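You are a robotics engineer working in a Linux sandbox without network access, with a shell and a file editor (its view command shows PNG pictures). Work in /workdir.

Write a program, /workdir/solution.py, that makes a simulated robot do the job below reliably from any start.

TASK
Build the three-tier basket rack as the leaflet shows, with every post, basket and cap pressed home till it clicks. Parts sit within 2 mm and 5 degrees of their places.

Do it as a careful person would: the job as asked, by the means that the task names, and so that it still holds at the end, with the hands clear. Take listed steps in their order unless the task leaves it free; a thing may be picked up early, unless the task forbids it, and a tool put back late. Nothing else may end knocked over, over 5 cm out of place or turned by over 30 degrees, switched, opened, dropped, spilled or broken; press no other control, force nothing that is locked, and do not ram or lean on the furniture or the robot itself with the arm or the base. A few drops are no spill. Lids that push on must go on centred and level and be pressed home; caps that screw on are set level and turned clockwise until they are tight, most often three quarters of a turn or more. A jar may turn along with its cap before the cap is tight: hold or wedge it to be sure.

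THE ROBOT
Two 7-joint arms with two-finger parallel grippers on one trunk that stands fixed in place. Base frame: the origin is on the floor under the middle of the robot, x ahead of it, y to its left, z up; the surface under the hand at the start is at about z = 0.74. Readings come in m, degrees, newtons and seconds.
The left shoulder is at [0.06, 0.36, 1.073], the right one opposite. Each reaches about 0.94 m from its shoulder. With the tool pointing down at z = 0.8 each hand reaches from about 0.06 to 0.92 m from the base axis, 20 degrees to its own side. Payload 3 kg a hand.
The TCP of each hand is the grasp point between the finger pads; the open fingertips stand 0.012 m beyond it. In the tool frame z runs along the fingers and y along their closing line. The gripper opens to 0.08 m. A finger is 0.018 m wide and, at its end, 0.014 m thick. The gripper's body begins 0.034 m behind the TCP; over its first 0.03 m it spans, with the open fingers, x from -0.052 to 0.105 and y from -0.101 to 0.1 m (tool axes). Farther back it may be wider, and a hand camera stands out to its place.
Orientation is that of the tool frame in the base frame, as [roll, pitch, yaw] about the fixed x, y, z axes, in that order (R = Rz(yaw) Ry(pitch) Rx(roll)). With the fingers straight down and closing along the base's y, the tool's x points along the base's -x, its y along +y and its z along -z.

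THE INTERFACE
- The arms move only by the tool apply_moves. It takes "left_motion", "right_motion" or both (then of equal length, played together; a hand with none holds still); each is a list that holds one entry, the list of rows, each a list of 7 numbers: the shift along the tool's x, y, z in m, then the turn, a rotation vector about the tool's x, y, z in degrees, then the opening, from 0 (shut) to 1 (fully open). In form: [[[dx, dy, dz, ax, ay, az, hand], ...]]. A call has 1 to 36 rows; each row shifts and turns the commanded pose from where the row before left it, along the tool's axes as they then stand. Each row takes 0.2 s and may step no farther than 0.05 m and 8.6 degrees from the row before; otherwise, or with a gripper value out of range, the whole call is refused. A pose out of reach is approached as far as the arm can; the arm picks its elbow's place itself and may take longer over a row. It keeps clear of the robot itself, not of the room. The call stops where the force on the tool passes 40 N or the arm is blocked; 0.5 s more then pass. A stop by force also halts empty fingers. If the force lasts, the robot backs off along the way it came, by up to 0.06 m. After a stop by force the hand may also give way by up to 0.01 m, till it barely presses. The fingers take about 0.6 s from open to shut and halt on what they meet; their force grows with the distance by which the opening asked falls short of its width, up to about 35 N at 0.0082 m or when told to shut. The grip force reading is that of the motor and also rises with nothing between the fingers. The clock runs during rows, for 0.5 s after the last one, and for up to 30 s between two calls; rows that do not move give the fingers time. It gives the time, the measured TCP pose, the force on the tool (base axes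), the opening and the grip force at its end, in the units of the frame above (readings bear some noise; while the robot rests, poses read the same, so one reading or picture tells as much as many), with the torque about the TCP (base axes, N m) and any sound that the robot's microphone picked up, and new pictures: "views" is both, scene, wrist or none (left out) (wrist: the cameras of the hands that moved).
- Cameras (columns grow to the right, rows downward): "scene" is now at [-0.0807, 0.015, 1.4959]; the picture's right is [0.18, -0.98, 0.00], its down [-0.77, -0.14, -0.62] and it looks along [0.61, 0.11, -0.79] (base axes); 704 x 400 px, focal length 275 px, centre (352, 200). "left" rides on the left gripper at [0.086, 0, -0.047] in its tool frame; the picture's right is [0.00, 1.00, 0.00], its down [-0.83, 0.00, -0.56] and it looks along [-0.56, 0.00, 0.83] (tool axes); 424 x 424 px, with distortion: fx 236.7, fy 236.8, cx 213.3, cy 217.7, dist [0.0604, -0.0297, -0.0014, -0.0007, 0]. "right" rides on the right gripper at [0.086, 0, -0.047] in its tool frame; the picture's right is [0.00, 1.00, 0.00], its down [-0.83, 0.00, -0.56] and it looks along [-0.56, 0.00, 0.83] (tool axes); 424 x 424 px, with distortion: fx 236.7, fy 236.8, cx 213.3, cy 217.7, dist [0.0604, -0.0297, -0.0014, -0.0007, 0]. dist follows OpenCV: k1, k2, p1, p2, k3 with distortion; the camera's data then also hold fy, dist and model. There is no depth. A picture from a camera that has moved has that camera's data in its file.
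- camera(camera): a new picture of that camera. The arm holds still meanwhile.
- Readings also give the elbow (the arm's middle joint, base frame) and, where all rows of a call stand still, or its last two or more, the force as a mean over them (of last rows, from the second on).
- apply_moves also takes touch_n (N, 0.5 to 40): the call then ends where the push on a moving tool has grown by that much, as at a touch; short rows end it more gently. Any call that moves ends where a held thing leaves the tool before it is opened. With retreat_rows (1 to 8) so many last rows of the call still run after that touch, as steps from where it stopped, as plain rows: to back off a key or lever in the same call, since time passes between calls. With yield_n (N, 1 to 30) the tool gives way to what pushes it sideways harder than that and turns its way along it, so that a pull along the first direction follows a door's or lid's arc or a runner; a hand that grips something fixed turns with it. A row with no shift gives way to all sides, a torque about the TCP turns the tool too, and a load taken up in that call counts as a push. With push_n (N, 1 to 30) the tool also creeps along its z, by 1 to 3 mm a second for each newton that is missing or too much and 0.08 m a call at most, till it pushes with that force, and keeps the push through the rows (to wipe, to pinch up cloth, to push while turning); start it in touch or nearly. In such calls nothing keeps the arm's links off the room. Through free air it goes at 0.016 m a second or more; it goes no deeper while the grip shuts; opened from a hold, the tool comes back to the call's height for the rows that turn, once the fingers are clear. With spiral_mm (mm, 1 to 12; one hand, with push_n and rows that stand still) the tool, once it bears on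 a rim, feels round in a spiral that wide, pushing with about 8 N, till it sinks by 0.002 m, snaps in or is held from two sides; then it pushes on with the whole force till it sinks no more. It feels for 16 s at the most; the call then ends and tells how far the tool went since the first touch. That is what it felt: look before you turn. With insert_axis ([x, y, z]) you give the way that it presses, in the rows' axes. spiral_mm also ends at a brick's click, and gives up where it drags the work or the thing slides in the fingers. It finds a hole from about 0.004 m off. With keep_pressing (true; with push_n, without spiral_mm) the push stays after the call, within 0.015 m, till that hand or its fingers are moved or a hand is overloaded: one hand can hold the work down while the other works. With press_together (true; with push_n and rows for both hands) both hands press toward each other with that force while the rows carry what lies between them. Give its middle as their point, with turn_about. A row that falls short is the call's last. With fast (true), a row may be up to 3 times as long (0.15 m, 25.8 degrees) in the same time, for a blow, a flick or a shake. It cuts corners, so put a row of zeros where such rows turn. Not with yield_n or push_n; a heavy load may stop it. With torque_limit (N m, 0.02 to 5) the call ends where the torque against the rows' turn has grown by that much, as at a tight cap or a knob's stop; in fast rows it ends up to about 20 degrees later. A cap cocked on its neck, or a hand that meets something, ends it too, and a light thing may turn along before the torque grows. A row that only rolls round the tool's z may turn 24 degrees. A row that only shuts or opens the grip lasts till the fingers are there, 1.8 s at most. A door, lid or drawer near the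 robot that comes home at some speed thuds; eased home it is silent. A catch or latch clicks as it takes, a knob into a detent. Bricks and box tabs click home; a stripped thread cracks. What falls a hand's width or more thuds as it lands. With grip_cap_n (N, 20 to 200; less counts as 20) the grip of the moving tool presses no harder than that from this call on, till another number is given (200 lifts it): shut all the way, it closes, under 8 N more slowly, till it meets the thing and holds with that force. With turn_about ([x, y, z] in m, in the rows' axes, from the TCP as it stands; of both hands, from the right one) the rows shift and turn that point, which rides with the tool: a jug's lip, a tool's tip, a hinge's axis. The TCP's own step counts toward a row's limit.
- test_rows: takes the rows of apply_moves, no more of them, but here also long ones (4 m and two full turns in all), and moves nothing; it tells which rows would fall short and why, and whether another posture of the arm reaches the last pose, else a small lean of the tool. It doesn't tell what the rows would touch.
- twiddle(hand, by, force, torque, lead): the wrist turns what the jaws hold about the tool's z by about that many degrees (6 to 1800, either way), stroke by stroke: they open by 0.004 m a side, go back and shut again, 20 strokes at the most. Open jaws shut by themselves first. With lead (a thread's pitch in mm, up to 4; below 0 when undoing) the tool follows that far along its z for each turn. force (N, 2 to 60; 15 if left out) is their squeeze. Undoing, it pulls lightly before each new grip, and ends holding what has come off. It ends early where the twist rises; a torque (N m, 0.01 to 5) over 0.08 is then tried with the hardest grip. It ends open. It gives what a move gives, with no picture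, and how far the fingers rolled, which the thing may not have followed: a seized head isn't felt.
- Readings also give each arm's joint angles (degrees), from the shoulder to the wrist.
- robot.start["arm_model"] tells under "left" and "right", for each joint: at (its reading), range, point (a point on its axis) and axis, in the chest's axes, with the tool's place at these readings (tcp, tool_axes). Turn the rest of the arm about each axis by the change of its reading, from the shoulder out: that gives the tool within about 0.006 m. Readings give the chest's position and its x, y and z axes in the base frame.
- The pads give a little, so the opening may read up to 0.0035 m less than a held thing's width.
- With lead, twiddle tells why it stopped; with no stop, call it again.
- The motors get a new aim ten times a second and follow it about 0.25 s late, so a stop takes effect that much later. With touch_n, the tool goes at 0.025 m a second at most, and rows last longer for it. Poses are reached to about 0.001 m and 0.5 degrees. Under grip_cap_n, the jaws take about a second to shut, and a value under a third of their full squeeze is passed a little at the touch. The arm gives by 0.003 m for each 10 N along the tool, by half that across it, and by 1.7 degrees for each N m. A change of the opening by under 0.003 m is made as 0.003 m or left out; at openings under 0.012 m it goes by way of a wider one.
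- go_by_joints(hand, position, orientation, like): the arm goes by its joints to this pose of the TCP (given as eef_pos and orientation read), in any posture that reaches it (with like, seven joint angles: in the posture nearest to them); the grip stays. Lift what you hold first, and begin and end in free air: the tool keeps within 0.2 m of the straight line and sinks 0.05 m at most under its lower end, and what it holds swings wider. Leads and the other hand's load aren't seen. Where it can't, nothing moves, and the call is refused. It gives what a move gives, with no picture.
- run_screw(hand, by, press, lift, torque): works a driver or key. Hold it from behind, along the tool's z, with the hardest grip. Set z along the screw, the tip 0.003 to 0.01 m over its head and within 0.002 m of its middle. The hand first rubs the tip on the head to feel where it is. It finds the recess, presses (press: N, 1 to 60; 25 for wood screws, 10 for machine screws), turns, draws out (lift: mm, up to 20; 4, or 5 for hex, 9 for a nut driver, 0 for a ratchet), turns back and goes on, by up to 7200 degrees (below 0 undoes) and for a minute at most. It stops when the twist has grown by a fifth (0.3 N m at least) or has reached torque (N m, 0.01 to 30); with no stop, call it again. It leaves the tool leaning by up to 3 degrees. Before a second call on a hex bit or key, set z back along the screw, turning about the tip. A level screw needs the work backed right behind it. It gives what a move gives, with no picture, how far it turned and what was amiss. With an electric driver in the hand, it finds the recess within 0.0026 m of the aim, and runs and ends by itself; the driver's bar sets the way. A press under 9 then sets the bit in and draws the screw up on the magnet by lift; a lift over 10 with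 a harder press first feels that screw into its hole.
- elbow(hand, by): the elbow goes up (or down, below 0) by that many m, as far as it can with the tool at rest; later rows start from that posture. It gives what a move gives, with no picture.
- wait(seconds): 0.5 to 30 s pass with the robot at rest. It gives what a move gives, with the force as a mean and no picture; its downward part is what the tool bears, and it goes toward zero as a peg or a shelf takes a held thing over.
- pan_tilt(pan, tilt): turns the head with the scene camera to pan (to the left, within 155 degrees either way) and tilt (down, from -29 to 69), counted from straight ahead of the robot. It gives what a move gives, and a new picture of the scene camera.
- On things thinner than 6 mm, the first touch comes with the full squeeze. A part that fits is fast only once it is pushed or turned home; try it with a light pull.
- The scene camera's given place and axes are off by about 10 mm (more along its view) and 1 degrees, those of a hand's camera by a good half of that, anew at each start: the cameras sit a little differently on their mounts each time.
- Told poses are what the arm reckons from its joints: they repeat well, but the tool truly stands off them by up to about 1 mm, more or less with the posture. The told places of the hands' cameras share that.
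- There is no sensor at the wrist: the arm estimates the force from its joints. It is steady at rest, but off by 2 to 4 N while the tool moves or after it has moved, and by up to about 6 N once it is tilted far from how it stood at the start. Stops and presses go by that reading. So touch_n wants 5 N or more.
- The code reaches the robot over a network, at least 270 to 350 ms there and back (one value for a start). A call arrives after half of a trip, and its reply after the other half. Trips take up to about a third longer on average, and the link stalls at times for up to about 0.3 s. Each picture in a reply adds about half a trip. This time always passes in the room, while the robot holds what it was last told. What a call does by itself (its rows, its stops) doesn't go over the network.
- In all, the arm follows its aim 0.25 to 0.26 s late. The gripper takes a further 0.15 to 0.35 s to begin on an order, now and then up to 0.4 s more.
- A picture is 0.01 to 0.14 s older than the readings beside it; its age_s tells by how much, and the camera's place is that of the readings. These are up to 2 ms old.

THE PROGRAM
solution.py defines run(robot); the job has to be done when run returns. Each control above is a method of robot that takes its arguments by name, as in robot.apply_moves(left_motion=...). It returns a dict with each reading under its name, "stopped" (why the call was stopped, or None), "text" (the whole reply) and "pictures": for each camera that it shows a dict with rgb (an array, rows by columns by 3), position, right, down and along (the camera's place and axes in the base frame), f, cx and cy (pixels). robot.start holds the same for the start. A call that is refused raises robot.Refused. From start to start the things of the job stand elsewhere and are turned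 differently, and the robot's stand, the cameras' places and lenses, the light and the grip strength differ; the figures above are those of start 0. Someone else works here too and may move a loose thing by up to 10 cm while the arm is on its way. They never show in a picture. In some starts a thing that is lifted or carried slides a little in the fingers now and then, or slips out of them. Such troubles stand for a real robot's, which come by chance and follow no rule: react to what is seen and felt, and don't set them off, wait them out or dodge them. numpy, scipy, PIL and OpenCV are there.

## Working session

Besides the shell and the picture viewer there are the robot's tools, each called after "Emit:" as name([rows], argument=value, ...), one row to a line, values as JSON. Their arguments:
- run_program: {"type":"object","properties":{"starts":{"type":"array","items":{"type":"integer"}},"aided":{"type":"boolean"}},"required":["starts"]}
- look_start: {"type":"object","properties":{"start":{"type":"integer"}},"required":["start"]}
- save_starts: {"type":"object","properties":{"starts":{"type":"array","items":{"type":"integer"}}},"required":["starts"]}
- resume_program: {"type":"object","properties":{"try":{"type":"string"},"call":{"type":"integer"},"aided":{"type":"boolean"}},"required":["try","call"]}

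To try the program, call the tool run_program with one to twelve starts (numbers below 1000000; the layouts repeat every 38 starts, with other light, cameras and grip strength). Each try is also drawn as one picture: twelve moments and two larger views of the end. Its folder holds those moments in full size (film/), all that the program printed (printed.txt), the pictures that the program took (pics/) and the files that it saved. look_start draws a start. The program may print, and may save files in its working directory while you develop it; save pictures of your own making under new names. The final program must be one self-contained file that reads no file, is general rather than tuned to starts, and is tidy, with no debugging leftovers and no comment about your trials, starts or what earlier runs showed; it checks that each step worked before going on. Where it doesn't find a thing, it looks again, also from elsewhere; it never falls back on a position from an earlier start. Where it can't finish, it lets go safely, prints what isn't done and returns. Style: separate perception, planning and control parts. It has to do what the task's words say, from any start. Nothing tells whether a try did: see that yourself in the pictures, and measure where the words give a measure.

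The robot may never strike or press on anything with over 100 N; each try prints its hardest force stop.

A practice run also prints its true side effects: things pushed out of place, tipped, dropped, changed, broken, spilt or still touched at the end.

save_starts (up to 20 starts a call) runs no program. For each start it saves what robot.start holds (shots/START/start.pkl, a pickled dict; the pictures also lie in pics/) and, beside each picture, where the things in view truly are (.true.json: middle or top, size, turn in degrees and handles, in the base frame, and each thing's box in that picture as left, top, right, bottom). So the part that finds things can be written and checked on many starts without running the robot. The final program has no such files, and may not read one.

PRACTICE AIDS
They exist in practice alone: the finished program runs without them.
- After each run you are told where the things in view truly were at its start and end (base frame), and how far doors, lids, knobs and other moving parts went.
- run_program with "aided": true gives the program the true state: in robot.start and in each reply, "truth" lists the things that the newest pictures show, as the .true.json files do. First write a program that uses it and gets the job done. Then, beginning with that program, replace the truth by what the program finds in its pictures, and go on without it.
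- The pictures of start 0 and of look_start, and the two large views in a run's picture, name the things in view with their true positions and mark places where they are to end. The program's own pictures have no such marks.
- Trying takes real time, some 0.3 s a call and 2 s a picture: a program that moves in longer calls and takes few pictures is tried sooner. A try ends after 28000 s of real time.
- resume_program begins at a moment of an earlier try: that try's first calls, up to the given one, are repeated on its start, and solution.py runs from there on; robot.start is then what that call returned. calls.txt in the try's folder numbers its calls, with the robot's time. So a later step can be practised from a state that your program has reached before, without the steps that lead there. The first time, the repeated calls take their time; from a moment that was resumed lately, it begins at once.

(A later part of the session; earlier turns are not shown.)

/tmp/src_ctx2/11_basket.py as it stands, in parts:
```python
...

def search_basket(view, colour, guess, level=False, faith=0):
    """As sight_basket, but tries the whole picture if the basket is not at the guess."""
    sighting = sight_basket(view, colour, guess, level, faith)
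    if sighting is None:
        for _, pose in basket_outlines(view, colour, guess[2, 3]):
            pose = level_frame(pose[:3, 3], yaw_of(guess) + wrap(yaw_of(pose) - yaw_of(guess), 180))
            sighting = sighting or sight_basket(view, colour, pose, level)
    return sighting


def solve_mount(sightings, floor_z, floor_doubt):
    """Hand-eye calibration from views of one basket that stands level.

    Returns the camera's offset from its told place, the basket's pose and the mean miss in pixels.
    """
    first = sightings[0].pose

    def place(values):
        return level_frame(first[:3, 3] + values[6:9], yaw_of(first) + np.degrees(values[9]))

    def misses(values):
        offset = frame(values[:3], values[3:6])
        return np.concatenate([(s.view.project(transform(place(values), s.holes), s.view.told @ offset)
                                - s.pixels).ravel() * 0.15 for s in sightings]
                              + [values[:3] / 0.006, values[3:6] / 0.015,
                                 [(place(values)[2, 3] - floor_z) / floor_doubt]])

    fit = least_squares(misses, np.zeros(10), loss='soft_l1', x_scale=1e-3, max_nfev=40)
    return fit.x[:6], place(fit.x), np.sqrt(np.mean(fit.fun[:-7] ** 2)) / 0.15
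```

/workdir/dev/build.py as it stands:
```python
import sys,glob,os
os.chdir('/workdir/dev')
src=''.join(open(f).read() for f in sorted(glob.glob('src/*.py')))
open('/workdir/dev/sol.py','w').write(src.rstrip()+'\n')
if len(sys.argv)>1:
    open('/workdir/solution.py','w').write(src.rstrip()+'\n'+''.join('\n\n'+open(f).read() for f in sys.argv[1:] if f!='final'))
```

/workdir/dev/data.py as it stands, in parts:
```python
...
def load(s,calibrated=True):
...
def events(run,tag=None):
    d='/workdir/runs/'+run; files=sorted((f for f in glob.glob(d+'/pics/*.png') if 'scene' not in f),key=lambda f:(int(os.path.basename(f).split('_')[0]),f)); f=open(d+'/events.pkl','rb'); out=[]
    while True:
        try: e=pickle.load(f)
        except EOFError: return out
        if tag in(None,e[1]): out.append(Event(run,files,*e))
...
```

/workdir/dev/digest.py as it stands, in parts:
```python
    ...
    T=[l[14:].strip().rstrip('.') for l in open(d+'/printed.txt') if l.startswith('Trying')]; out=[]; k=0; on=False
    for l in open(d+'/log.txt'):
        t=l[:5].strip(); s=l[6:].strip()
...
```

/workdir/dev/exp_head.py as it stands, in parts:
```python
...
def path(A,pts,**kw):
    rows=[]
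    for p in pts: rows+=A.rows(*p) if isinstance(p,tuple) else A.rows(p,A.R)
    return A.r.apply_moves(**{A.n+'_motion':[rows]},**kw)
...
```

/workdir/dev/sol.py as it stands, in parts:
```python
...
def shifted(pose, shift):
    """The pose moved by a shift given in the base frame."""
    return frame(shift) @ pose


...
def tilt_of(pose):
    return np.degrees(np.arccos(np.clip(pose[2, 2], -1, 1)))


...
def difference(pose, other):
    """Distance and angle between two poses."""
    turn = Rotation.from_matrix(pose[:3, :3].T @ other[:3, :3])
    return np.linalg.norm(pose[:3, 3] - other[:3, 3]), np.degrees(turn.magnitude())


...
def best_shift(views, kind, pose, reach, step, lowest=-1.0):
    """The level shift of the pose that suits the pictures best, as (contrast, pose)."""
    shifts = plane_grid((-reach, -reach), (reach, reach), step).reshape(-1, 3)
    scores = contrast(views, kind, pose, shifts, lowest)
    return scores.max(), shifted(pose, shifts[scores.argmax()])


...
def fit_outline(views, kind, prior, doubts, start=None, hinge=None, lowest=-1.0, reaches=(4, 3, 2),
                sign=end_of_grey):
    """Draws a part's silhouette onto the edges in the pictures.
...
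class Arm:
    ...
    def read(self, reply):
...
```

View /workdir/runs/034_start76/film.png

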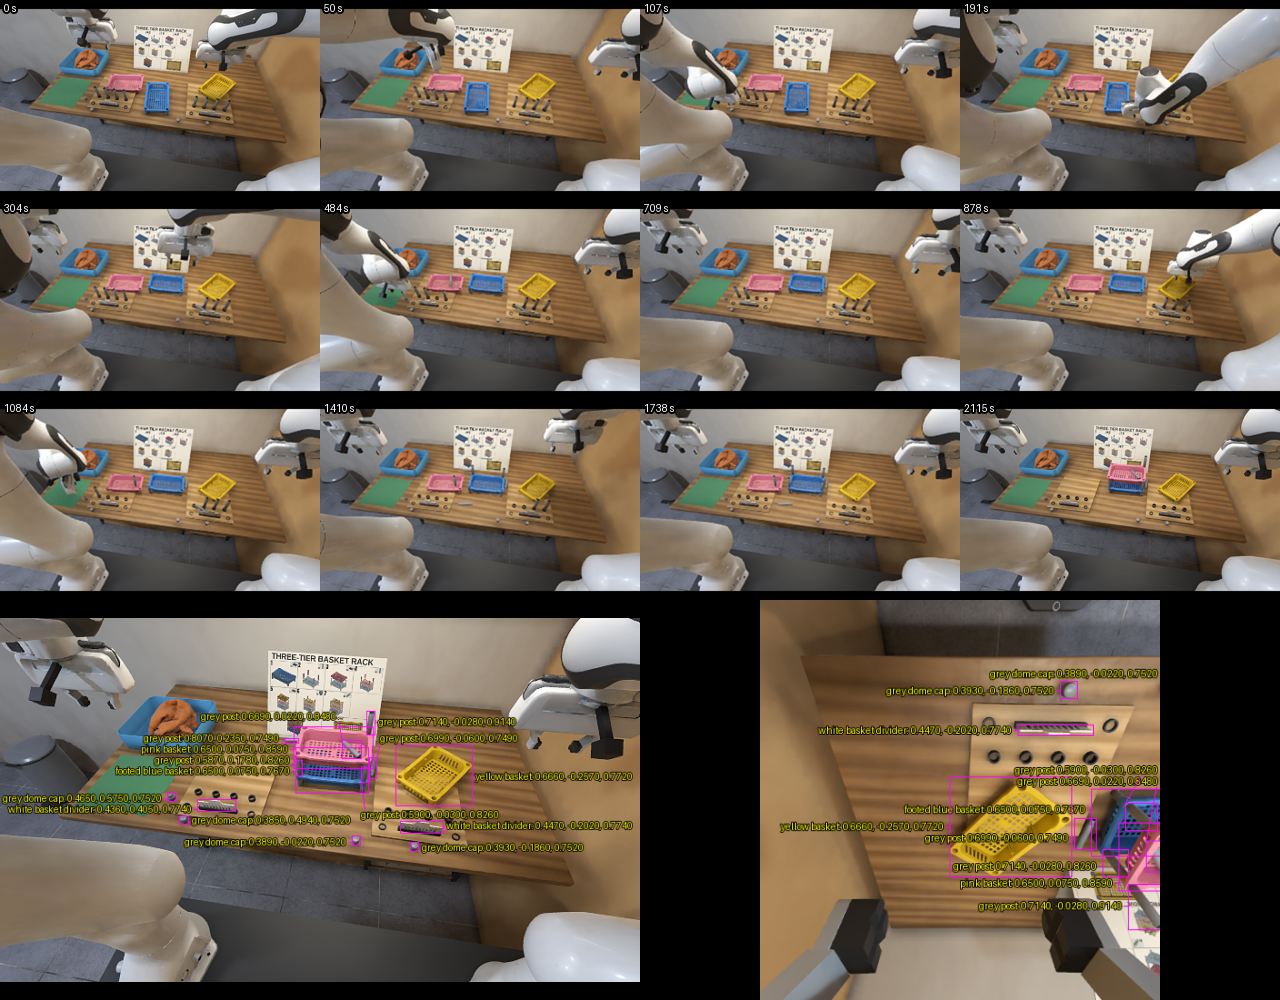

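```bash
cd /workdir/dev; awk '$1>=118 && $1<=150' ../runs/034_start76/log.txt | grep -v "fits\|spots\|posts" | cut -c1-230; grep -c untwist ../runs/03[24]*/log.txt | tr '\n' ' ' | sed 's#../runs/##g; s#/log.txt##g'; python3 - <<'EOF'
import pickle
s=pickle.load(open('/workdir/shots/0/start.pkl','rb'))
for j in s['arm_model']['right']['joints'] if 'joints' in s['arm_model']['right'] else []: print(j)
print({k:v for k,v in s['arm_model']['right'].items() if k!='joints'})
EOF
cat resume.py
```

```text
  118    spot [ 0.39  -0.024  0.74 ] ('cap', '(389.3 -20.5 740.3 | 0.1 -1.2 -0.0)')
  128    elbow right 0.08 -> 0.06
  129    elbow right 0.06 -> 0.06
  129    spot [ 0.393 -0.186  0.74 ] ('cap', '(393.9 -184.2 740.3 | -0.3 -0.8 0.0)')
  132    STOP stopped in row 8 (right hand): the arm was blocked; the commanded pose is now the measured one (400.9 -287.2 1032.4 | 179.9 0.4 -171.8) 0.06
  132    TEXT ['the right forearm leant on something, up to 26 N', 'stops so far: 1']
  132 TROUBLE
  135    STOP stopped in row 3 (right hand): the arm was blocked (forearm on something outside); the commanded pose is now the measured one (399.4 -287.3 1051.9 | -179.9 0.4 -171.7) 0.06
  135    TEXT ['the right forearm leant on something, up to 82 N', 'hardest press of base, trunk or arm so far: 82 N', 'stops so far: 2']
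  137    TEXT ['the right forearm leant on something, up to 4 N', 'hardest press of base, trunk or arm so far: 82 N', 'stops so far: 2']
  137    untwist right [-124.3, 51.4, 137.2, 143.0, -32.7, 81.3, 31.5]
  143    TEXT ['hardest press of base, trunk or arm so far: 82 N', 'stops so far: 2']
  144    TEXT ['hardest press of base, trunk or arm so far: 82 N', 'stops so far: 2']
  147    TEXT ['hardest press of base, trunk or arm so far: 82 N', 'stops so far: 2']
  150    TEXT ['hardest press of base, trunk or arm so far: 82 N', 'stops so far: 2']
032_start1:0 032_start11:0 032_start23:0 032_start4:0 032_start40:0 032_start51:0 032_start57:0 032_start68:0 032_start7:0 032_start72:0 034_start106:0 034_start76:1 034_start78:0 034_start79:0 034_start81:0 034_start84:0 034_start85:0 034_start88:0 034_start91:0 034_start96:0 {'at': [12.0, 7.89, 5.86, 116.37, -0.98, 55.76, 18.38], 'range': [[-164.0, 164.0], [-99.0, 99.0], [-164.0, 164.0], [6.0, 174.0], [-164.0, 164.0], [-33.0, 179.0], [-209.0, 119.0]], 'point': [[0.06, -0.36, 0.0], [0.06, -0.36, 0.0], [0.1024, -0.351, 0.313], [0.1802, -0.3258, 0.3018], [0.526, -0.2125, 0.1541], [0.526, -0.2125, 0.1541], [0.6096, -0.1848, 0.0471]], 'axis': [[0.0, 0.0, 1.0], [-0.208, 0.9781, 0.0], [0.1342, 0.0285, 0.9905], [-0.3059, 0.952, 0.014], [0.7849, 0.2605, -0.5623], [-0.315, 0.9491, -0.0001], [0.0005, 0.0001, -1.0]], 'slides': [False, False, False, False, False, False, False], 'tcp': [0.6096, -0.1848, -0.0529], 'tool_axes': [[-1.0, 0.0002, -0.0005], [0.0002, 1.0, 0.0001], [0.0005, 0.0001, -1.0]]}
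"""resume.py RUN CLOCK [experiment.py] [call]: writes a solution.py that takes up the state dumped last before CLOCK."""
import sys,pickle,base64,subprocess,zlib
run,clock=sys.argv[1],float(sys.argv[2]); f=open(f'/workdir/runs/{run}/events.pkl','rb'); best=None
while True:
    try: e=pickle.load(f)
    except EOFError: break
    if e[1]=='state' and e[0]<=clock+.6: best=e
calls=[l.split() for l in open(f'/workdir/runs/{run}/calls.txt') if l[0].isdigit() or l.lstrip()[:1].isdigit()]
call=min((c for c in calls if c[3]!='camera'),key=lambda c:abs(float(c[1])-best[0]))
body=open(sys.argv[3]).read() if len(sys.argv)>3 and sys.argv[3]!='-' else 'def experiment(b, robot):\n    b.build(); b.finish(); print("left", b.world.left_to_do())\n'
open('/tmp/tail.py','w').write(f'''import base64,zlib
STATE=pickle.loads(zlib.decompress(base64.b64decode("{base64.b64encode(zlib.compress(pickle.dumps(best[3]))).decode()}")))
def unplain(x):
    if isinstance(x,list): return [unplain(i) for i in x]
    if isinstance(x,tuple) and len(x)==2 and x[0] in('World','Part'):
        cls={{'World':World,'Part':Part}}[x[0]]; return cls(**{{k:unplain(v) for k,v in x[1].items() if k in cls.__dataclass_fields__}})
    return x
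{body}
def run(robot):
    robot.start.setdefault('pictures',{{}})
    b=Builder(robot); b.world=unplain(STATE['world']); b.surveyed=STATE['surveyed']; b.calibrated=set(SIDES); b.surveys=1; b.first_views=[]
    for n,(mount,load,gap,aim,opening) in STATE['arms'].items():
        a=b.arms[n]; a.mount,a.load,a.held_gap,a.opening=mount,unplain(load),gap,opening; a.taken_at=shifted(aim,-.025*UP)
        if difference(aim,a.pose)[0]<.002: a.aim=aim
    experiment(b,robot)
''')
subprocess.run(['python3','/workdir/dev/build.py','/tmp/tail.py'])
print('state at',best[0],'-> call',call[:4])
```

```bash
cd /workdir/dev; grep -n "^def \|^class " src/11_basket.py | tr '\n' ';'; python3 - <<'EOF'
import re
s=open('/workdir/dev/src/11_basket.py').read()
print(s[s.index('def search_basket'):s.index('def solve_mount')])
EOF
cat > /tmp/b.py <<'EOF'
from data import *
R=[]
for run in sorted(os.path.basename(d) for d in glob.glob('/workdir/runs/034*')):
    for e in events(run,'locate'):
        if e.part.kind=='post' and tilt_of(e.part.pose)<2.5:
            V=e.views; score,pose=best_shift(V,'post',e.part.pose,.016,.001,lowest=.025); d=(0.003, 0.003, 0.0003, 0.7, 0.7, 0.01)
            p,share=fit_outline(V,'post',pose,d,lowest=.025); p2,sh2=fit_outline(V,'post',pose,d,lowest=.025,sign=end_of_smooth)
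            q=shifted(e.part.pose,[.04,.03,0]); s0,q=best_shift(V,'post',q,.016,.001,lowest=.025)
            R.append((share,score,sh2,difference(p,p2)[0]*1e3,difference(p2,e.part.pose)[0]*1e3,s0,fit_outline(V,'post',q,d,lowest=.025,sign=end_of_smooth)[1]))
R=np.array(sorted(R)); print(R[:9].round(2)); print(np.percentile(R,[0,10,50,90,100],axis=0).round(2))
EOF
./py -W ignore /tmp/b.py
```

```text
9:class Sighting:;17:def basket_mask(view, colour):;23:def overlap(view, mask, pose):;30:def basket_outlines(view, colour, floor_z):;56:def hole_centres(view, colour, pose):;77:def grow_lattice(points, seed):;96:def holes_in_sight(view, pose, holes):;103:def solve_pose(view, pose, holes, pixels, level=False):;117:def match_floor(view, colour, pose, expected, faith):;156:def sight_basket(view, colour, guess, level=False, faith=0):;166:def search_basket(view, colour, guess, level=False, faith=0):;176:def solve_mount(sightings, floor_z, floor_doubt):;def search_basket(view, colour, guess, level=False, faith=0):
    """As sight_basket, but tries the whole picture if the basket is not at the guess."""
    sighting = sight_basket(view, colour, guess, level, faith)
    if sighting is None:
        for _, pose in basket_outlines(view, colour, guess[2, 3]):
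            pose = level_frame(pose[:3, 3], yaw_of(guess) + wrap(yaw_of(pose) - yaw_of(guess), 180))
            sighting = sighting or sight_basket(view, colour, pose, level)
    return sighting



[[0.38 0.31 0.49 4.24 6.63 0.51 0.94]
 [0.51 0.4  0.64 1.26 1.81 0.01 0.22]
 [0.54 0.35 0.68 0.92 2.15 0.   0.22]
 [0.59 0.36 0.72 0.73 0.97 0.01 0.2 ]
 [0.6  0.41 0.88 0.25 4.39 0.16 0.29]
 [0.61 0.52 0.88 0.2  2.94 0.33 0.35]
 [0.63 0.55 0.94 0.24 4.07 0.32 0.35]
 [0.63 0.51 0.89 0.26 1.27 0.31 0.12]
 [0.63 0.57 0.91 0.17 1.84 0.23 0.2 ]]
[[0.38 0.31 0.49 0.11 0.19 0.   0.  ]
 [0.63 0.51 0.75 0.2  0.5  0.   0.  ]
 [0.91 0.76 0.84 0.51 1.37 0.   0.2 ]
 [0.97 0.91 0.91 0.97 2.86 0.26 0.35]
 [1.   0.94 0.96 4.24 6.63 0.51 0.94]]
```

```bash
cd /workdir/dev; wc -l src/*; cat build.py; cat src/40_job.py
```

```text
   154 src/00_head.py
    31 src/04_shapes.py
   170 src/05_world.py
   142 src/10_view.py
   196 src/11_basket.py
   281 src/12_parts.py
   233 src/13_survey.py
    70 src/20_reach.py
    92 src/21_room.py
   438 src/22_plans.py
   170 src/30_arm.py
   512 src/40_job.py
  2489 total
import sys,glob,os
os.chdir('/workdir/dev')
src=''.join(open(f).read() for f in sorted(glob.glob('src/*.py')))
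open('/workdir/dev/sol.py','w').write(src.rstrip()+'\n')
if len(sys.argv)>1:
    open('/workdir/solution.py','w').write(src.rstrip()+'\n'+''.join('\n\n'+open(f).read() for f in sys.argv[1:] if f!='final'))
# ======================================================================================
# Control: the job
# ======================================================================================

TOUCH = 6                       # newtons
RIM_DOUBT = 0.0018              # a tip this near to the height of a socket's rim rests on it
MOST_STEPS, MOST_TROUBLES = 110, 14
MOST_TROUBLES = 9  #DBG


class Builder:
    """Does the leaflet's steps in turn, and picks up from where things are after a trouble."""

    def __init__(self, robot):
        self.world = World()
        self.arms = {name: Arm(robot, name) for name in SIDES}
        self.first_views = [View(robot.start['pictures'][name], arm) for name, arm in self.arms.items()
                            if name in robot.start['pictures']]
        self.calibrated = set()
        self.surveys = 0
        self.surveyed = False

    def build(self):
        troubles = 0
        for _ in range(MOST_STEPS):
            if not self.world.next_kind() or troubles >= MOST_TROUBLES:
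                break
            try:
                self.next_step()
            except Trouble as trouble:
                print(f'Trying again: {trouble}.')
                log('TROUBLE')  #DBG
                troubles += 1
                self.surveyed = self.surveyed and not isinstance(trouble, Missing)
                self.get_clear()

    def next_step(self):
        dump('state', [], world=plain(self.world), surveyed=self.surveyed, arms={n: (a.mount, plain(a.load), a.held_gap, a.aim, a.opening) for n, a in self.arms.items()})  #DBG
        kind = self.world.next_kind()
        arm = next((arm for arm in self.arms.values() if arm.load), None)
        if arm:
            self.fit(arm) if arm.load.kind == kind and self.surveyed else self.put_aside(arm)
        elif not self.surveyed:
            self.take_stock()
        elif self.world.unpressed:
            self.press_basket()
        else:
            self.fetch(kind)

    # ---- Getting about ------------------------------------------------------------------

    def travel(self, arm, goal, pivot=(0, 0, 0)):
        for other in self.arms.values():
            if other is not arm:
                self.park(other)
        self.go(arm, goal, pivot)

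    def go(self, arm, goal, pivot=(0, 0, 0)):
        arm.move(*plan_route(self.world, arm.name, arm.aim, goal, arm.opening, arm.load, pivot), pivot=pivot)

    def park(self, arm):
        place = parking_pose(self.world, arm.name)
        if difference(arm.aim, place)[0] > 0.02:
            self.go(arm, place)
            arm.untwist()

    def get_clear(self):
        """Raises the hands off whatever they were at."""
        for arm in self.arms.values():
            with contextlib.suppress(Trouble):
                height = min(0.08, self.world.table + 0.36 - arm.aim[2, 3])
                if height > 0.01:
                    arm.move(within_reach(arm.name, shifted(arm.aim, height * UP)), step=0.02)

    def view_from(self, arm, pose, opening=0.06):
        if not arm.load:
            arm.opening = opening
        self.travel(arm, within_reach(arm.name, pose))
        return arm.look()

    # ---- Looking ------------------------------------------------------------------------

    def take_stock(self):
        """Finds the parts that are still to be fitted, looking closer as long as one is missing."""
        world = self.world
        self.survey()
        self.identify_spots()
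        for place in hiding_places(world):
            views = self.inspect(place) if world.missing() else None
            if views:
                world.spots = find_spots(views, world)
                dump('nook', views, world=plain(world))  #DBG
                self.identify_spots()
        log('stock', {k: len(world.parts(k)) for k in POINTS})  #DBG
        self.surveyed = True

    def identify_spots(self):
        world = self.world
        while world.spots and world.missing():
            spot = world.spots[0]
            views = None if world.known_at(spot + 0.01 * UP) else self.inspect(spot)
            part = views and sight_spot(world, views, spot)
            if views: dump('spot', views, world=plain(world), spot=spot, result=plain(part)); log('   spot', spot.round(3), part and (part.kind, fmt(part.pose)))  #DBG
            world.loose += [part] if part else []
            del world.spots[0]
        world.spots = []

    def inspect(self, spot):
        """Two views of a spot from close by, or None if the hands cannot get near."""
        plan = plan_inspection(self.world, spot)
        return plan and [self.view_from(self.arms[plan[0]], pose) for pose in plan[1]]

    def survey(self):
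        """Looks over the whole table from above; at first, also calibrates the cameras."""
        world, views, self.first_views = self.world, self.first_views, []
        self.surveys += 1
        if not world.boards:
            views += [self.view_from(arm, opening_view(world, arm.name, self.surveys), FULL_GAP)
                      for arm in self.arms.values()]
        area = work_area(world, views)
        if area is None:
            raise Missing('the baskets were not found')
        for arm in self.arms.values():
            views += [self.view_from(arm, pose, FULL_GAP) for pose in survey_views(world, arm.name, area, self.surveys)]
            if arm.name not in self.calibrated:
                self.calibrate(arm, rough_basket(views, 'blue', world.table))
        for view in views:
            view.update()
        read_table(views, world)
        log('survey', {k: len(world.parts(k)) for k in POINTS}, 'table', round(world.table, 4), 'edge', world.front_edge)  #DBG
        dump('survey', views, world=plain(world))  #DBG
        if not world.boards:
            raise Missing('the boards with the parts were not found')

    def calibrate(self, arm, guess):
        """Finds how the hand camera really sits, from views of the blue basket's floor."""
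        if guess is None:
            raise Missing('the blue basket was not found')
        sightings = []
        for pose in calibration_views(arm.name, guess):
            arm.opening = FULL_GAP
            arm.move(pose) if sightings else self.travel(arm, pose)
            sighting = search_basket(arm.look(), 'blue', guess)
            if sighting:
                sightings.append(sighting)
                guess = level_frame((*sighting.pose[:2, 3], guess[2, 3]), yaw_of(sighting.pose))
        if len(sightings) < 4:
            raise Missing('the blue basket was not seen well enough')
        mount, pose, miss = solve_mount(sightings, self.world.table + FOOT_HEIGHT, 0.003 if self.calibrated else 0.01)
        log('calibrated', arm.name, len(sightings), round(miss, 2), mount.round(4), fmt(pose))  #DBG
        if miss > 1.5:
            raise Missing('the blue basket moved while it was looked at')
        share = 0.5 if self.calibrated else 1.0
        self.world.table += share * (pose[2, 3] - FOOT_HEIGHT - self.world.table)
        arm.mount = mount
        self.calibrated.add(arm.name)

    def locate(self, part, view):
        """Renews a loose part's pose from a view close to it."""
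        pose = sight_loose(part, view)
        dump('locate', [view], part=plain(part), result=pose)  #DBG
        log('   locate', part.kind, fmt(part.pose), '->', pose is not None and fmt(pose))  #DBG
        if pose is None:
            self.world.doubted.append(part)
            raise Missing(f'the {name_of(part.kind)} is not where it was')
        part.pose, part.inspected = pose, True

    def locate_rack(self, view, as_seen=False):
        """Renews the rack's pose. False if it has moved, or the hand had to go and look for it."""
        world, arm = self.world, view.arm
        before, pose = world.rack, sight_rack(world, view)
        dump('rack', [view], before=before, tiers=self.world.tiers, result=pose)  #DBG
        seen_at_once = pose is not None
        for overview in rack_overviews(world, arm.aim):
            if pose is None:
                log('   rack not seen')  #DBG
                view = self.view_from(arm, overview)
                pose = sight_rack(world, view.past(arm.load))
        if pose is None:
            raise Trouble('the rack was not seen')
        world.rack = pose if as_seen else at_known_height(view, pose, world.floor_height())
        log('   rack', fmt(pose))  #DBG
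        distance, angle = difference(before, world.rack)
        return seen_at_once and distance < 0.015 and angle < 8

    def locate_load(self, arm, view):
        pose = sight_load(view, arm.load)
        dump('load', [view], part=plain(arm.load), result=pose)  #DBG
        if pose is None:
            log('   load not seen')  #DBG
        else:
            arm.load.pose = pose

    # ---- Picking up and putting down ----------------------------------------------------

    def fetch(self, kind):
        """Gets the next part into a hand, or first one that is in the way."""
        world = self.world
        if kind == 'blue':
            world.site = plan_rack_place(world)
            log('site', fmt(world.site))  #DBG
        part = choose_part(world, kind)
        if part is None:
            world.doubted.clear()
            raise Missing(f'no {name_of(kind)} was found')
        arm, purpose = self.pick_up(part)
        if purpose == 'hand over':
            arm = self.hand_over(arm)
        if purpose != 'fit' and (purpose, part.kind) != ('hand over', 'post'):
            self.put_aside(arm)

    def pick_up(self, part):
        """Takes a part. Returns the arm that holds it, and what that hold is good for."""
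        world = self.world
        log('pick', part.kind, fmt(part.pose))  #DBG
        if part.kind == 'divider' and not part.inspected:
            name, pose = facing_view(part)
            self.locate(part, self.view_from(self.arms[name], pose))
        for _ in range(4):
            planned = plan_grasp(world, part)
            if planned is None:
                world.doubted.append(part)
                raise Missing(f'the {name_of(part.kind)} cannot be grasped')
            arm = self.arms[planned.arm]
            log('   grasp', planned.arm, planned.purpose, round(planned.cost, 2), tool_angles(planned.tool).round(), round(reach_margin(planned.arm, planned.tool), 3))  #DBG
            self.locate(part, self.view_from(arm, planned.tool @ frame((0, 0, -HOVER)), planned.opening))
            grasp = follow_grasp(world, part, planned)
            if grasp and self.reach_for(arm, part, grasp):
                break
        else:
            raise Missing(f'the {name_of(part.kind)} does not stay in place')
        if not arm.grip(part, grasp.width):
            arm.set_opening(grasp.opening)
            raise Missing(f'the fingers missed the {name_of(part.kind)}')
        world.loose.remove(part)
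        if part.kind in SPIGOTS:
            arm.load.pose = between_the_pads(arm.load)
        arm.move(*plan_lift(world, arm.name, arm.aim, arm.load), step=0.01)
        return arm, grasp.purpose

    def reach_for(self, arm, part, grasp):
        """Puts the open fingers round a part. False, with the hand drawn back, if that failed."""
        before = part.pose
        arm.move(grasp.tool @ frame((0, 0, -0.036)))
        if arm.feel(grasp.tool, 8, step=0.004):
            log('   touched at', fmt(inverse(grasp.tool) @ arm.pose))  #DBG
        arrived = difference(arm.pose, grasp.tool)[0] < 0.004
        if arrived and part.kind in COLOURS:
            self.locate(part, arm.look())
            distance, angle = difference(before, part.pose)
            arrived = distance < 0.006 and angle < 4
        if not arrived:
            arm.move(grasp.tool @ frame((0, 0, -HOVER)))
        return arrived

    def hand_over(self, giver):
        """Turns a part round by passing it to the other hand."""
        taker = next(arm for arm in self.arms.values() if arm is not giver)
        kind = giver.load.kind
        log('hand over')  #DBG
        offer, take = plan_hand_over(self.world, giver.name, giver.load)
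        self.travel(giver, offer)
        self.locate_load(giver, giver.look())
        offer, take = plan_hand_over(self.world, giver.name, giver.load)
        giver.move(offer)
        taker.opening = 0.04
        self.go(taker, take @ frame((0, 0, -0.12)))
        taker.move(take @ frame((0, 0, -0.035)))
        taker.look()  #DBG
        taker.feel(take, 8, step=0.004)
        held = taker.grip(Part(kind, giver.pose @ giver.load.pose), WIDTHS[kind])
        if held:
            taker.load.pose = between_the_pads(taker.load)
            giver.release()
        else:
            taker.set_opening(0.04)
        for arm in (giver, taker) if held else (taker,):
            arm.move(arm.aim @ frame((0, 0, -0.12)))
        if not held:
            raise Trouble(f'the other hand missed the {name_of(kind)}')
        return taker

    def put_aside(self, arm):
        """Stands the held part on a clear spot; a basket or divider goes back where it was."""
        if arm.load.kind in SPIGOTS:
            self.locate_load(arm, arm.look())
        tool = plan_setting_down(self.world, arm.name, arm.load) if arm.load.kind in SPIGOTS else arm.taken_at
        if tool is None:
            raise Trouble(f'there is no room to put the {name_of(arm.load.kind)} down')
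        log('put aside', arm.name, fmt(tool @ arm.load.pose), tool_angles(tool).round())  #DBG
        self.world.loose.append(self.set_down(arm, tool))

    def set_down(self, arm, tool):
        """Lowers the load till it stands, allowing for a slide in the fingers, and lets go."""
        self.travel(arm, shifted(tool, 0.022 * UP))
        arm.push_down(0.028, TOUCH, step=0.002)
        log('   down at', fmt(inverse(tool) @ arm.pose))  #DBG
        if arm.pose[2, 3] > tool[2, 3] + 0.016 and tool is not arm.taken_at:
            raise Missing(f'something lies where the {name_of(arm.load.kind)} was to stand')
        part = arm.release()
        part.pose = shifted(part.pose, (tool[2, 3] - arm.pose[2, 3]) * UP)
        arm.move(arm.aim @ frame((0, 0, -0.04)), step=0.02)
        return part

    # ---- Fitting ------------------------------------------------------------------------

    def fit(self, arm):
        kind = arm.load.kind
        log('fit', kind, arm.name)  #DBG
        if kind == 'blue':
            self.lay_base(arm)
        elif kind in COLOURS:
            self.stack_basket(arm)
        elif kind == 'divider':
            self.slot_divider(arm)
        else:
            self.plug_in(arm)

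    def lay_base(self, arm):
        world = self.world
        self.locate_load(arm, arm.look())
        basket = self.set_down(arm, basket_placing(arm.name, arm.load.pose, world.site)[0])
        world.add_tier(basket.pose)
        arm.rise(0.04)
        self.locate_rack(arm.look())

    def hover_over(self, arm, place, height):
        """Brings the held part over its place, and measures both in one picture."""
        for _ in range(3):
            cost, home = plan_fitting(self.world, arm.name, arm.load.kind, arm.load.pose, place)
            if not np.isfinite(cost):
                break
            view = self.view_from(arm, shifted(home, height * UP))
            self.locate_load(arm, view)
            if self.locate_rack(view.past(arm.load)):
                return refit(self.world, arm.load, place, home)
        raise Trouble(f'the place of the {name_of(arm.load.kind)} is out of reach')

    def plug_in(self, arm):
        """Puts the held post or cap into a socket and presses it home."""
        world, kind = self.world, arm.load.kind
        cost, socket = best_place(world, arm.name, kind, arm.load.pose)
        if not np.isfinite(cost):
            return self.put_aside(arm)
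        misses = []
        for _ in range(4):
            home = self.hover_over(arm, socket, 0.04 if kind == 'post' else 0.085)
            over_rim = self.feel_for_socket(arm, home, misses)
            if -0.013 < over_rim < -RIM_DOUBT and arm.press_till_click(0.02, (20, 30)):
                arm.release()
                world.filled.append(socket)
                return arm.rise(0.04)
            if over_rim > -0.005:
                arm.load.pose = shifted(arm.load.pose, over_rim * UP)       # it hangs deeper than was thought
            arm.rise(0.02)
        self.put_aside(arm)
        raise Trouble(f'the {kind} does not go into its socket')

    def feel_for_socket(self, arm, home, misses):
        """Tries spot after spot while the tip meets the rim. Gives its last height over the rim.

        The tool poses at which it met the rim are added to `misses`.
        """
        def tip_from_home(tool):
            return ((tool - home) @ arm.load.pose)[:3, 3]

        rim = ON_THE_RIM[arm.load.kind]
        for start in (0.006, *[0.003] * 6):
            offset = likeliest_offset([tip_from_home(tool)[:2] for tool in misses])
            arm.approach(shifted(home, offset + (rim + start) * UP))
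            arm.feel(at_height(arm.aim, home[2, 3] - 0.004), TOUCH, step=0.002)
            log('   poke', fmt(inverse(home @ arm.load.pose) @ arm.pose @ arm.load.pose), arm.force)  #DBG
            over_rim = tip_from_home(arm.pose)[2] - rim
            if abs(over_rim) > RIM_DOUBT:
                break
            misses.append(arm.pose)
        return over_rim

    def stack_basket(self, arm):
        """Sets the held basket onto the four posts."""
        for _ in range(4):
            home = self.hover_with_basket(arm)
            if self.feel_for_posts(arm, home):
                self.world.add_tier(arm.release().pose)
                self.world.unpressed = True
                return arm.move(arm.aim @ frame((0, 0, -0.05)), step=0.02)
            arm.move(at_height(arm.aim, home[2, 3] + PEEK_HEIGHT))
        raise Trouble(f'the {name_of(arm.load.kind)} does not go onto the posts')

    def hover_with_basket(self, arm):
        """Measures the held basket and the one below in one picture; gives the tool's pose at home."""
        world = self.world
        for _ in range(3):
            home, _ = basket_placing(arm.name, arm.load.pose, world.next_tier())
            view = self.view_from(arm, peeking_pose(home, arm.load))
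            self.locate_load(arm, view)
            log('   held', fmt(arm.load.pose))  #DBG
            if self.locate_rack(view.past(arm.load), as_seen=True):
                home, _ = basket_placing(arm.name, arm.load.pose, world.next_tier())
                arm.move(shifted(home, PEEK_HEIGHT * UP))
                return home
        raise Trouble('the rack does not stay in place')

    def feel_for_posts(self, arm, home):
        """Lowers the held basket, and rubs it round if it sits on the posts. True once they are in."""
        arm.approach(shifted(home, 0.0145 * UP))
        for radius in (0.0018, 0.0028, None):
            arm.feel(at_height(arm.aim, home[2, 3] - 0.004), TOUCH, step=0.002)
            log('   poke', fmt(inverse(home @ arm.load.pose) @ arm.pose @ arm.load.pose), arm.force)  #DBG
            if arm.pose[2, 3] < home[2, 3] + 0.0065:
                return True
            if radius:
                arm.circle(radius)
        return False

    def press_basket(self):
        """Presses the top basket home in the middle of its floor, with shut fingers."""
        world = self.world
        nearest_first = sorted(SIDES, key=lambda name: abs(self.arms[name].aim[1, 3]))
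        name, tool = plan_pressing(world, nearest_first)
        arm = self.arms[name]
        if not self.locate_rack(self.view_from(arm, shifted(tool, 0.11 * UP), 0.0)):
            return
        arm.move(shifted(plan_pressing(world, [name])[1], 0.016 * UP))
        clicked = arm.press_till_click(0.045, (24, 32))
        arm.rise(0.1, step=0.04)
        world.unpressed = False
        if not clicked:
            world.give_up_tier()
            raise Trouble(f'the {name_of(COLOURS[world.tiers])} did not click')

    def slot_divider(self, arm):
        """Slides the held divider down its slots, trying it a little to either end if it sticks."""
        world = self.world
        cost, slot = best_place(world, arm.name, 'divider', arm.load.pose)
        if not np.isfinite(cost):
            return self.put_aside(arm)
        for along in (0, 0.002, -0.002, 0, 0.004, -0.004):
            home = self.hover_over(arm, slot, 0.075) @ frame((along, 0, 0))
            arm.approach(shifted(home, 0.046 * UP))
            if not arm.feel(at_height(arm.aim, home[2, 3] + 0.031), TOUCH, step=0.002):
                arm.rock_down(home[2, 3] + 0.009, TOUCH)
                arm.feel(at_height(arm.aim, home[2, 3] - 0.004), TOUCH)
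            log('   poke', fmt(inverse(home @ arm.load.pose) @ arm.pose @ arm.load.pose), arm.force)  #DBG
            if arm.pose[2, 3] < home[2, 3] + 0.014 and self.between_ribs(arm, slot) and self.seat_divider(arm, slot):
                world.slotted.append(slot)
                return arm.rise(0.06)
            arm.rise(0.006, step=0.002)
            arm.wait(5)                                 # a divider that is wedged works itself loose
            arm.move(at_height(arm.aim, home[2, 3] + 0.06), step=0.004)
        raise Trouble('the divider does not go into its slots')

    def between_ribs(self, arm, slot):
        """Whether a picture shows both ends of the held divider in their slots."""
        view = arm.look()
        self.locate_load(arm, view)
        rack = sight_rack(self.world, view.past(arm.load), CLOSE_FAITH)
        if rack is not None:
            self.world.rack = at_known_height(view, rack, self.world.floor_height())
        log('   in slot', fmt(inverse(self.world.seat('divider', slot)) @ arm.pose @ arm.load.pose))  #DBG
        return off_slot(self.world, slot, arm.pose @ arm.load.pose) < 0.0022

    def seat_divider(self, arm, slot):
        """Lets go of the divider and presses on its tab. Takes it again if the tab stands too high."""
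        seat = self.world.seat('divider', slot)
        tool = at_height(arm.aim, seat[2, 3] + DIVIDER_GRIP)
        divider = arm.release()
        arm.move(shifted(tool, 0.042 * UP), step=0.02)
        arm.set_opening(0.0)
        arm.move(arm.aim @ frame((0, 0.006, 0)))
        arm.push_down(0.026, 10)
        excess = arm.pose[2, 3] - FINGERTIP - DIVIDER_HEIGHT - seat[2, 3]
        log('   tab', round(excess * 1e3, 1))  #DBG
        if abs(excess) < 0.002:
            return True
        if excess < 0:
            arm.rise(0.06)
            raise Missing('the divider is not in its slots')
        arm.rise(0.01)
        arm.set_opening(0.022)
        arm.move(at_height(tool, arm.aim[2, 3]))
        arm.feel(shifted(tool, excess * UP), 8, step=0.004)
        if not arm.grip(Part('divider', at_height(divider.pose, seat[2, 3] + excess)), WIDTHS['divider']):
            arm.set_opening(0.022)
            raise Missing('the fingers missed the divider')
        return False

    def finish(self):
        """Lets go of anything that is still held, and takes the hands away."""
        for arm in self.arms.values():
            with contextlib.suppress(Trouble):
                if arm.load:
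                    self.put_aside(arm)
            with contextlib.suppress(Trouble):
                if arm.load:
                    arm.push_down(arm.aim[2, 3] - self.world.table - FINGERTIP, TOUCH, step=0.005)
                    arm.release()
                    arm.rise(0.1)
            with contextlib.suppress(Trouble):
                self.park(arm)


def run(robot):
    builder = Builder(robot)
    global BUILDER; BUILDER = builder  #DBG
    try:
        builder.build()
    except robot.Refused as refusal:
        print(f'The robot refused a call: {refusal}')
    builder.finish()
    left_to_do = builder.world.left_to_do()
    print('Not done: ' + ', '.join(left_to_do) + '.' if left_to_do else 'The rack is built.')
```

```bash
cd /workdir/dev; cat src/30_arm.py
```

```text
# ======================================================================================
# Control: one arm
# ======================================================================================

class Trouble(Exception):
    """A step did not work out as planned."""


class Missing(Trouble):
    """A thing is not where it was thought to be, so the table has to be looked at again."""


class Arm:
    """Turns target poses into rows, and keeps track of the pose that was last commanded."""

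    MAX_ROWS = 36

    def __init__(self, robot, name):
        self.robot, self.name, self.side = robot, name, SIDES[name]
        self.mount = np.zeros(6)
        self.load = None                                # the held part, posed in the tool frame
        self.held_gap = 0.0
        self.taken_at = None                            # the tool's pose when it gripped that part
        self.clicks = 0
        self.read(robot.start)
        self.aim = self.pose.copy()
        self.opening = min(self.gap, FULL_GAP)

    def read(self, reply):
        self.pose = frame(reply[self.name + '_eef_pos'])
        angles = reply[self.name + '_orientation']
        self.pose[:3, :3] = Rotation.from_euler('xyz', angles, degrees=True).as_matrix()
        self.gap = reply[self.name + '_finger_gap']
        self.joints, self.elbow = reply[self.name + '_joint angles'], reply[self.name + '_elbow']
        self.stopped = reply['stopped']
        self.clicks += 'snap' in str(reply.get('heard'))
        global CLOCK; CLOCK = reply['clock']  #DBG
        self.force = reply[self.name + '_ft_force']  #DBG
        if reply.get('heard'): log('   heard', reply['heard'])  #DBG
        if self.stopped and 'as much as was asked' not in self.stopped: log('   STOP', self.stopped, fmt(self.pose), self.gap)  #DBG
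        extra = [l for l in reply['text'].split('\n') if l and not l.startswith(('clock', 'left', 'right', 'chest', 'head', 'stopped', 'heard', 'truth'))]  #DBG
        if extra and reply['clock'] > 0: log('   TEXT', str(extra)[:300])  #DBG

    def look(self):
        return View(self.robot.camera(camera=self.name)['pictures'][self.name], self)

    def send(self, poses, **options):
        """Plays one row for each pose. False if the robot stopped it."""
        rows = []
        for before, after in zip([self.aim, *poses], poses):
            move = inverse(before) @ after
            rotvec = Rotation.from_matrix(move[:3, :3]).as_rotvec(degrees=True)
            rows.append([*move[:3, 3], *rotvec, self.opening / FULL_GAP])
        for part in np.array_split(np.array(rows), -(-len(rows) // self.MAX_ROWS)):
            self.read(self.robot.apply_moves(**{self.name + '_motion': [part.tolist()]}, **options))
            if self.stopped:
                break
        self.aim = (self.pose if self.stopped else poses[-1]).copy()
        if self.load and self.gap < self.held_gap - min(0.008, 0.6 * self.held_gap):
            kind, self.load = self.load.kind, None
            raise Missing(f'the {name_of(kind)} slipped out of the fingers')
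        return not self.stopped

    def move(self, *goals, step=0.042, pivot=(0, 0, 0)):
        """Goes through the goals in free air, in stages where the hand turns far."""
        poses = [pose for start, goal in zip([self.aim, *goals], goals)
                 for pose in tool_path(self.name, start, goal, step, pivot=pivot)]
        turns = np.cumsum([difference(*pair)[1] for pair in zip([self.aim, *poses], poses)])
        stages = np.floor(turns * np.ceil(turns[-1] / 80) / (turns[-1] + 1e-6))
        for stage in np.unique(stages):
            rows = [pose for pose, number in zip(poses, stages) if number == stage]
            if not self.send(rows + rows[-1:]):
                raise Trouble(f'the {self.name} arm met something on its way')
            if len(poses) > 8:
                self.raise_elbow()
        distance, angle = difference(self.aim, self.pose)
        if distance > 0.002 or angle > 1: log('   off', round(distance * 1e3, 1), round(angle, 1), fmt(self.aim), self.joints)  #DBG
        if distance > 0.001 or angle > 0.6:
            self.aim = self.pose.copy()
        if distance > 0.008 or angle > 4:
            raise Trouble(f'the {self.name} arm fell short of its goal')

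    def raise_elbow(self):
        """Brings back an elbow that has swung aside, where it could meet the wall."""
        for _ in range(3):
            swing = elbow_swing(self.name, self.pose, self.elbow)
            if -0.12 < swing < 0.05 or stretch(self.name, self.pose) < 0.26:
                return
            self.read(self.robot.elbow(hand=self.name, by=0.2))
            log('   elbow', self.name, round(swing, 2), '->', round(elbow_swing(self.name, self.pose, self.elbow), 2))  #DBG
            if abs(elbow_swing(self.name, self.pose, self.elbow) - swing) < 0.01:
                return

    def untwist(self):
        """Takes up the easy posture again if the upper arm has turned over."""
        if max(abs(self.joints[0]), abs(self.joints[2])) > 100:
            log('   untwist', self.name, self.joints)  #DBG
            angles = Rotation.from_matrix(self.aim[:3, :3]).as_euler('xyz', degrees=True)
            with contextlib.suppress(self.robot.Refused):
                self.read(self.robot.go_by_joints(hand=self.name, position=self.aim[:3, 3].tolist(),
                                                  orientation=angles.tolist(), like=easy_joints(self.name, self.aim)))
            self.aim = self.pose.copy()

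    def approach(self, goal, pivot=(0, 0, 0)):
        """Comes down onto the goal, making up on the way for what the arm trails its aim by."""
        self.move(shifted(goal, 0.008 * UP), step=0.02, pivot=pivot)
        self.aim = self.pose.copy()
        self.move(goal, step=0.004, pivot=pivot)

    def feel(self, goal, force, step=0.0015):
        """Goes straight to the goal until the push has grown by the force. True at such a touch."""
        start = self.aim
        if self.send(tool_path(self.name, start, goal, step), touch_n=force):
            return False
        way = unit(goal[:3, 3] - start[:3, 3])
        self.aim = shifted(start, way * (way @ (self.pose[:3, 3] - start[:3, 3])))
        return True

    def push_down(self, depth, force, step=0.0015):
        return self.feel(shifted(self.aim, -depth * UP), force, step)

    def press_till_click(self, depth, forces):
        """Pushes down with one force after the other. True once a click was heard."""
        clicks = self.clicks
        for force in forces:
            if self.clicks == clicks:
                self.push_down(depth, force, step=0.002)
                log('   press', force, fmt(self.pose), self.gap)  #DBG
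        return self.clicks > clicks

    def rise(self, height, step=0.02):
        self.move(shifted(self.aim, height * UP), step=step)

    def circle(self, radius, sink=0.001):
        """Rubs lightly round a widening spiral, so that a held part can drop into its seat."""
        centre = shifted(self.aim, -sink * UP)
        self.send([shifted(centre, radius * min(1, 1.2 * u) * np.array([np.cos(a), np.sin(a), 0]))
                   for u, a in zip(np.linspace(0, 1, 31), np.linspace(0, 6 * np.pi, 31))] + [centre])

    def rock_down(self, z, force):
        """Lowers a held plate to the height z, turning it to and fro so that it finds its way."""
        start, rows = self.aim, np.arange(max(6, int((self.aim[2, 3] - z) / 0.0005)))[::-1]
        if not self.send([at_height(start, z + 0.0005 * row) @ frame(rotvec=np.radians(2) * np.sin(row * np.pi / 3) * UP)
                          for row in rows], touch_n=force):
            self.send([at_height(start, self.aim[2, 3])])

    def wait(self, seconds):
        self.read(self.robot.wait(seconds=seconds))

    def set_opening(self, opening):
        self.opening = opening
        self.send([self.aim] * 3)

    def grip(self, part, width):
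        """Shuts the fingers on a part of this width. True if they hold it."""
        self.set_opening(0.0)
        log('   grip', part.kind, self.gap, self.force)  #DBG
        if not max(width - 0.005, 0.0003) < self.gap < width + 0.004:
            return False
        self.load, self.held_gap = Part(part.kind, inverse(self.pose) @ part.pose), self.gap
        self.taken_at = self.pose.copy()
        return True

    def release(self):
        """Opens the fingers, and returns the part that they held."""
        part, self.load = Part(self.load.kind, self.pose @ self.load.pose), None
        self.set_opening(self.held_gap + 0.018)
        return part
```

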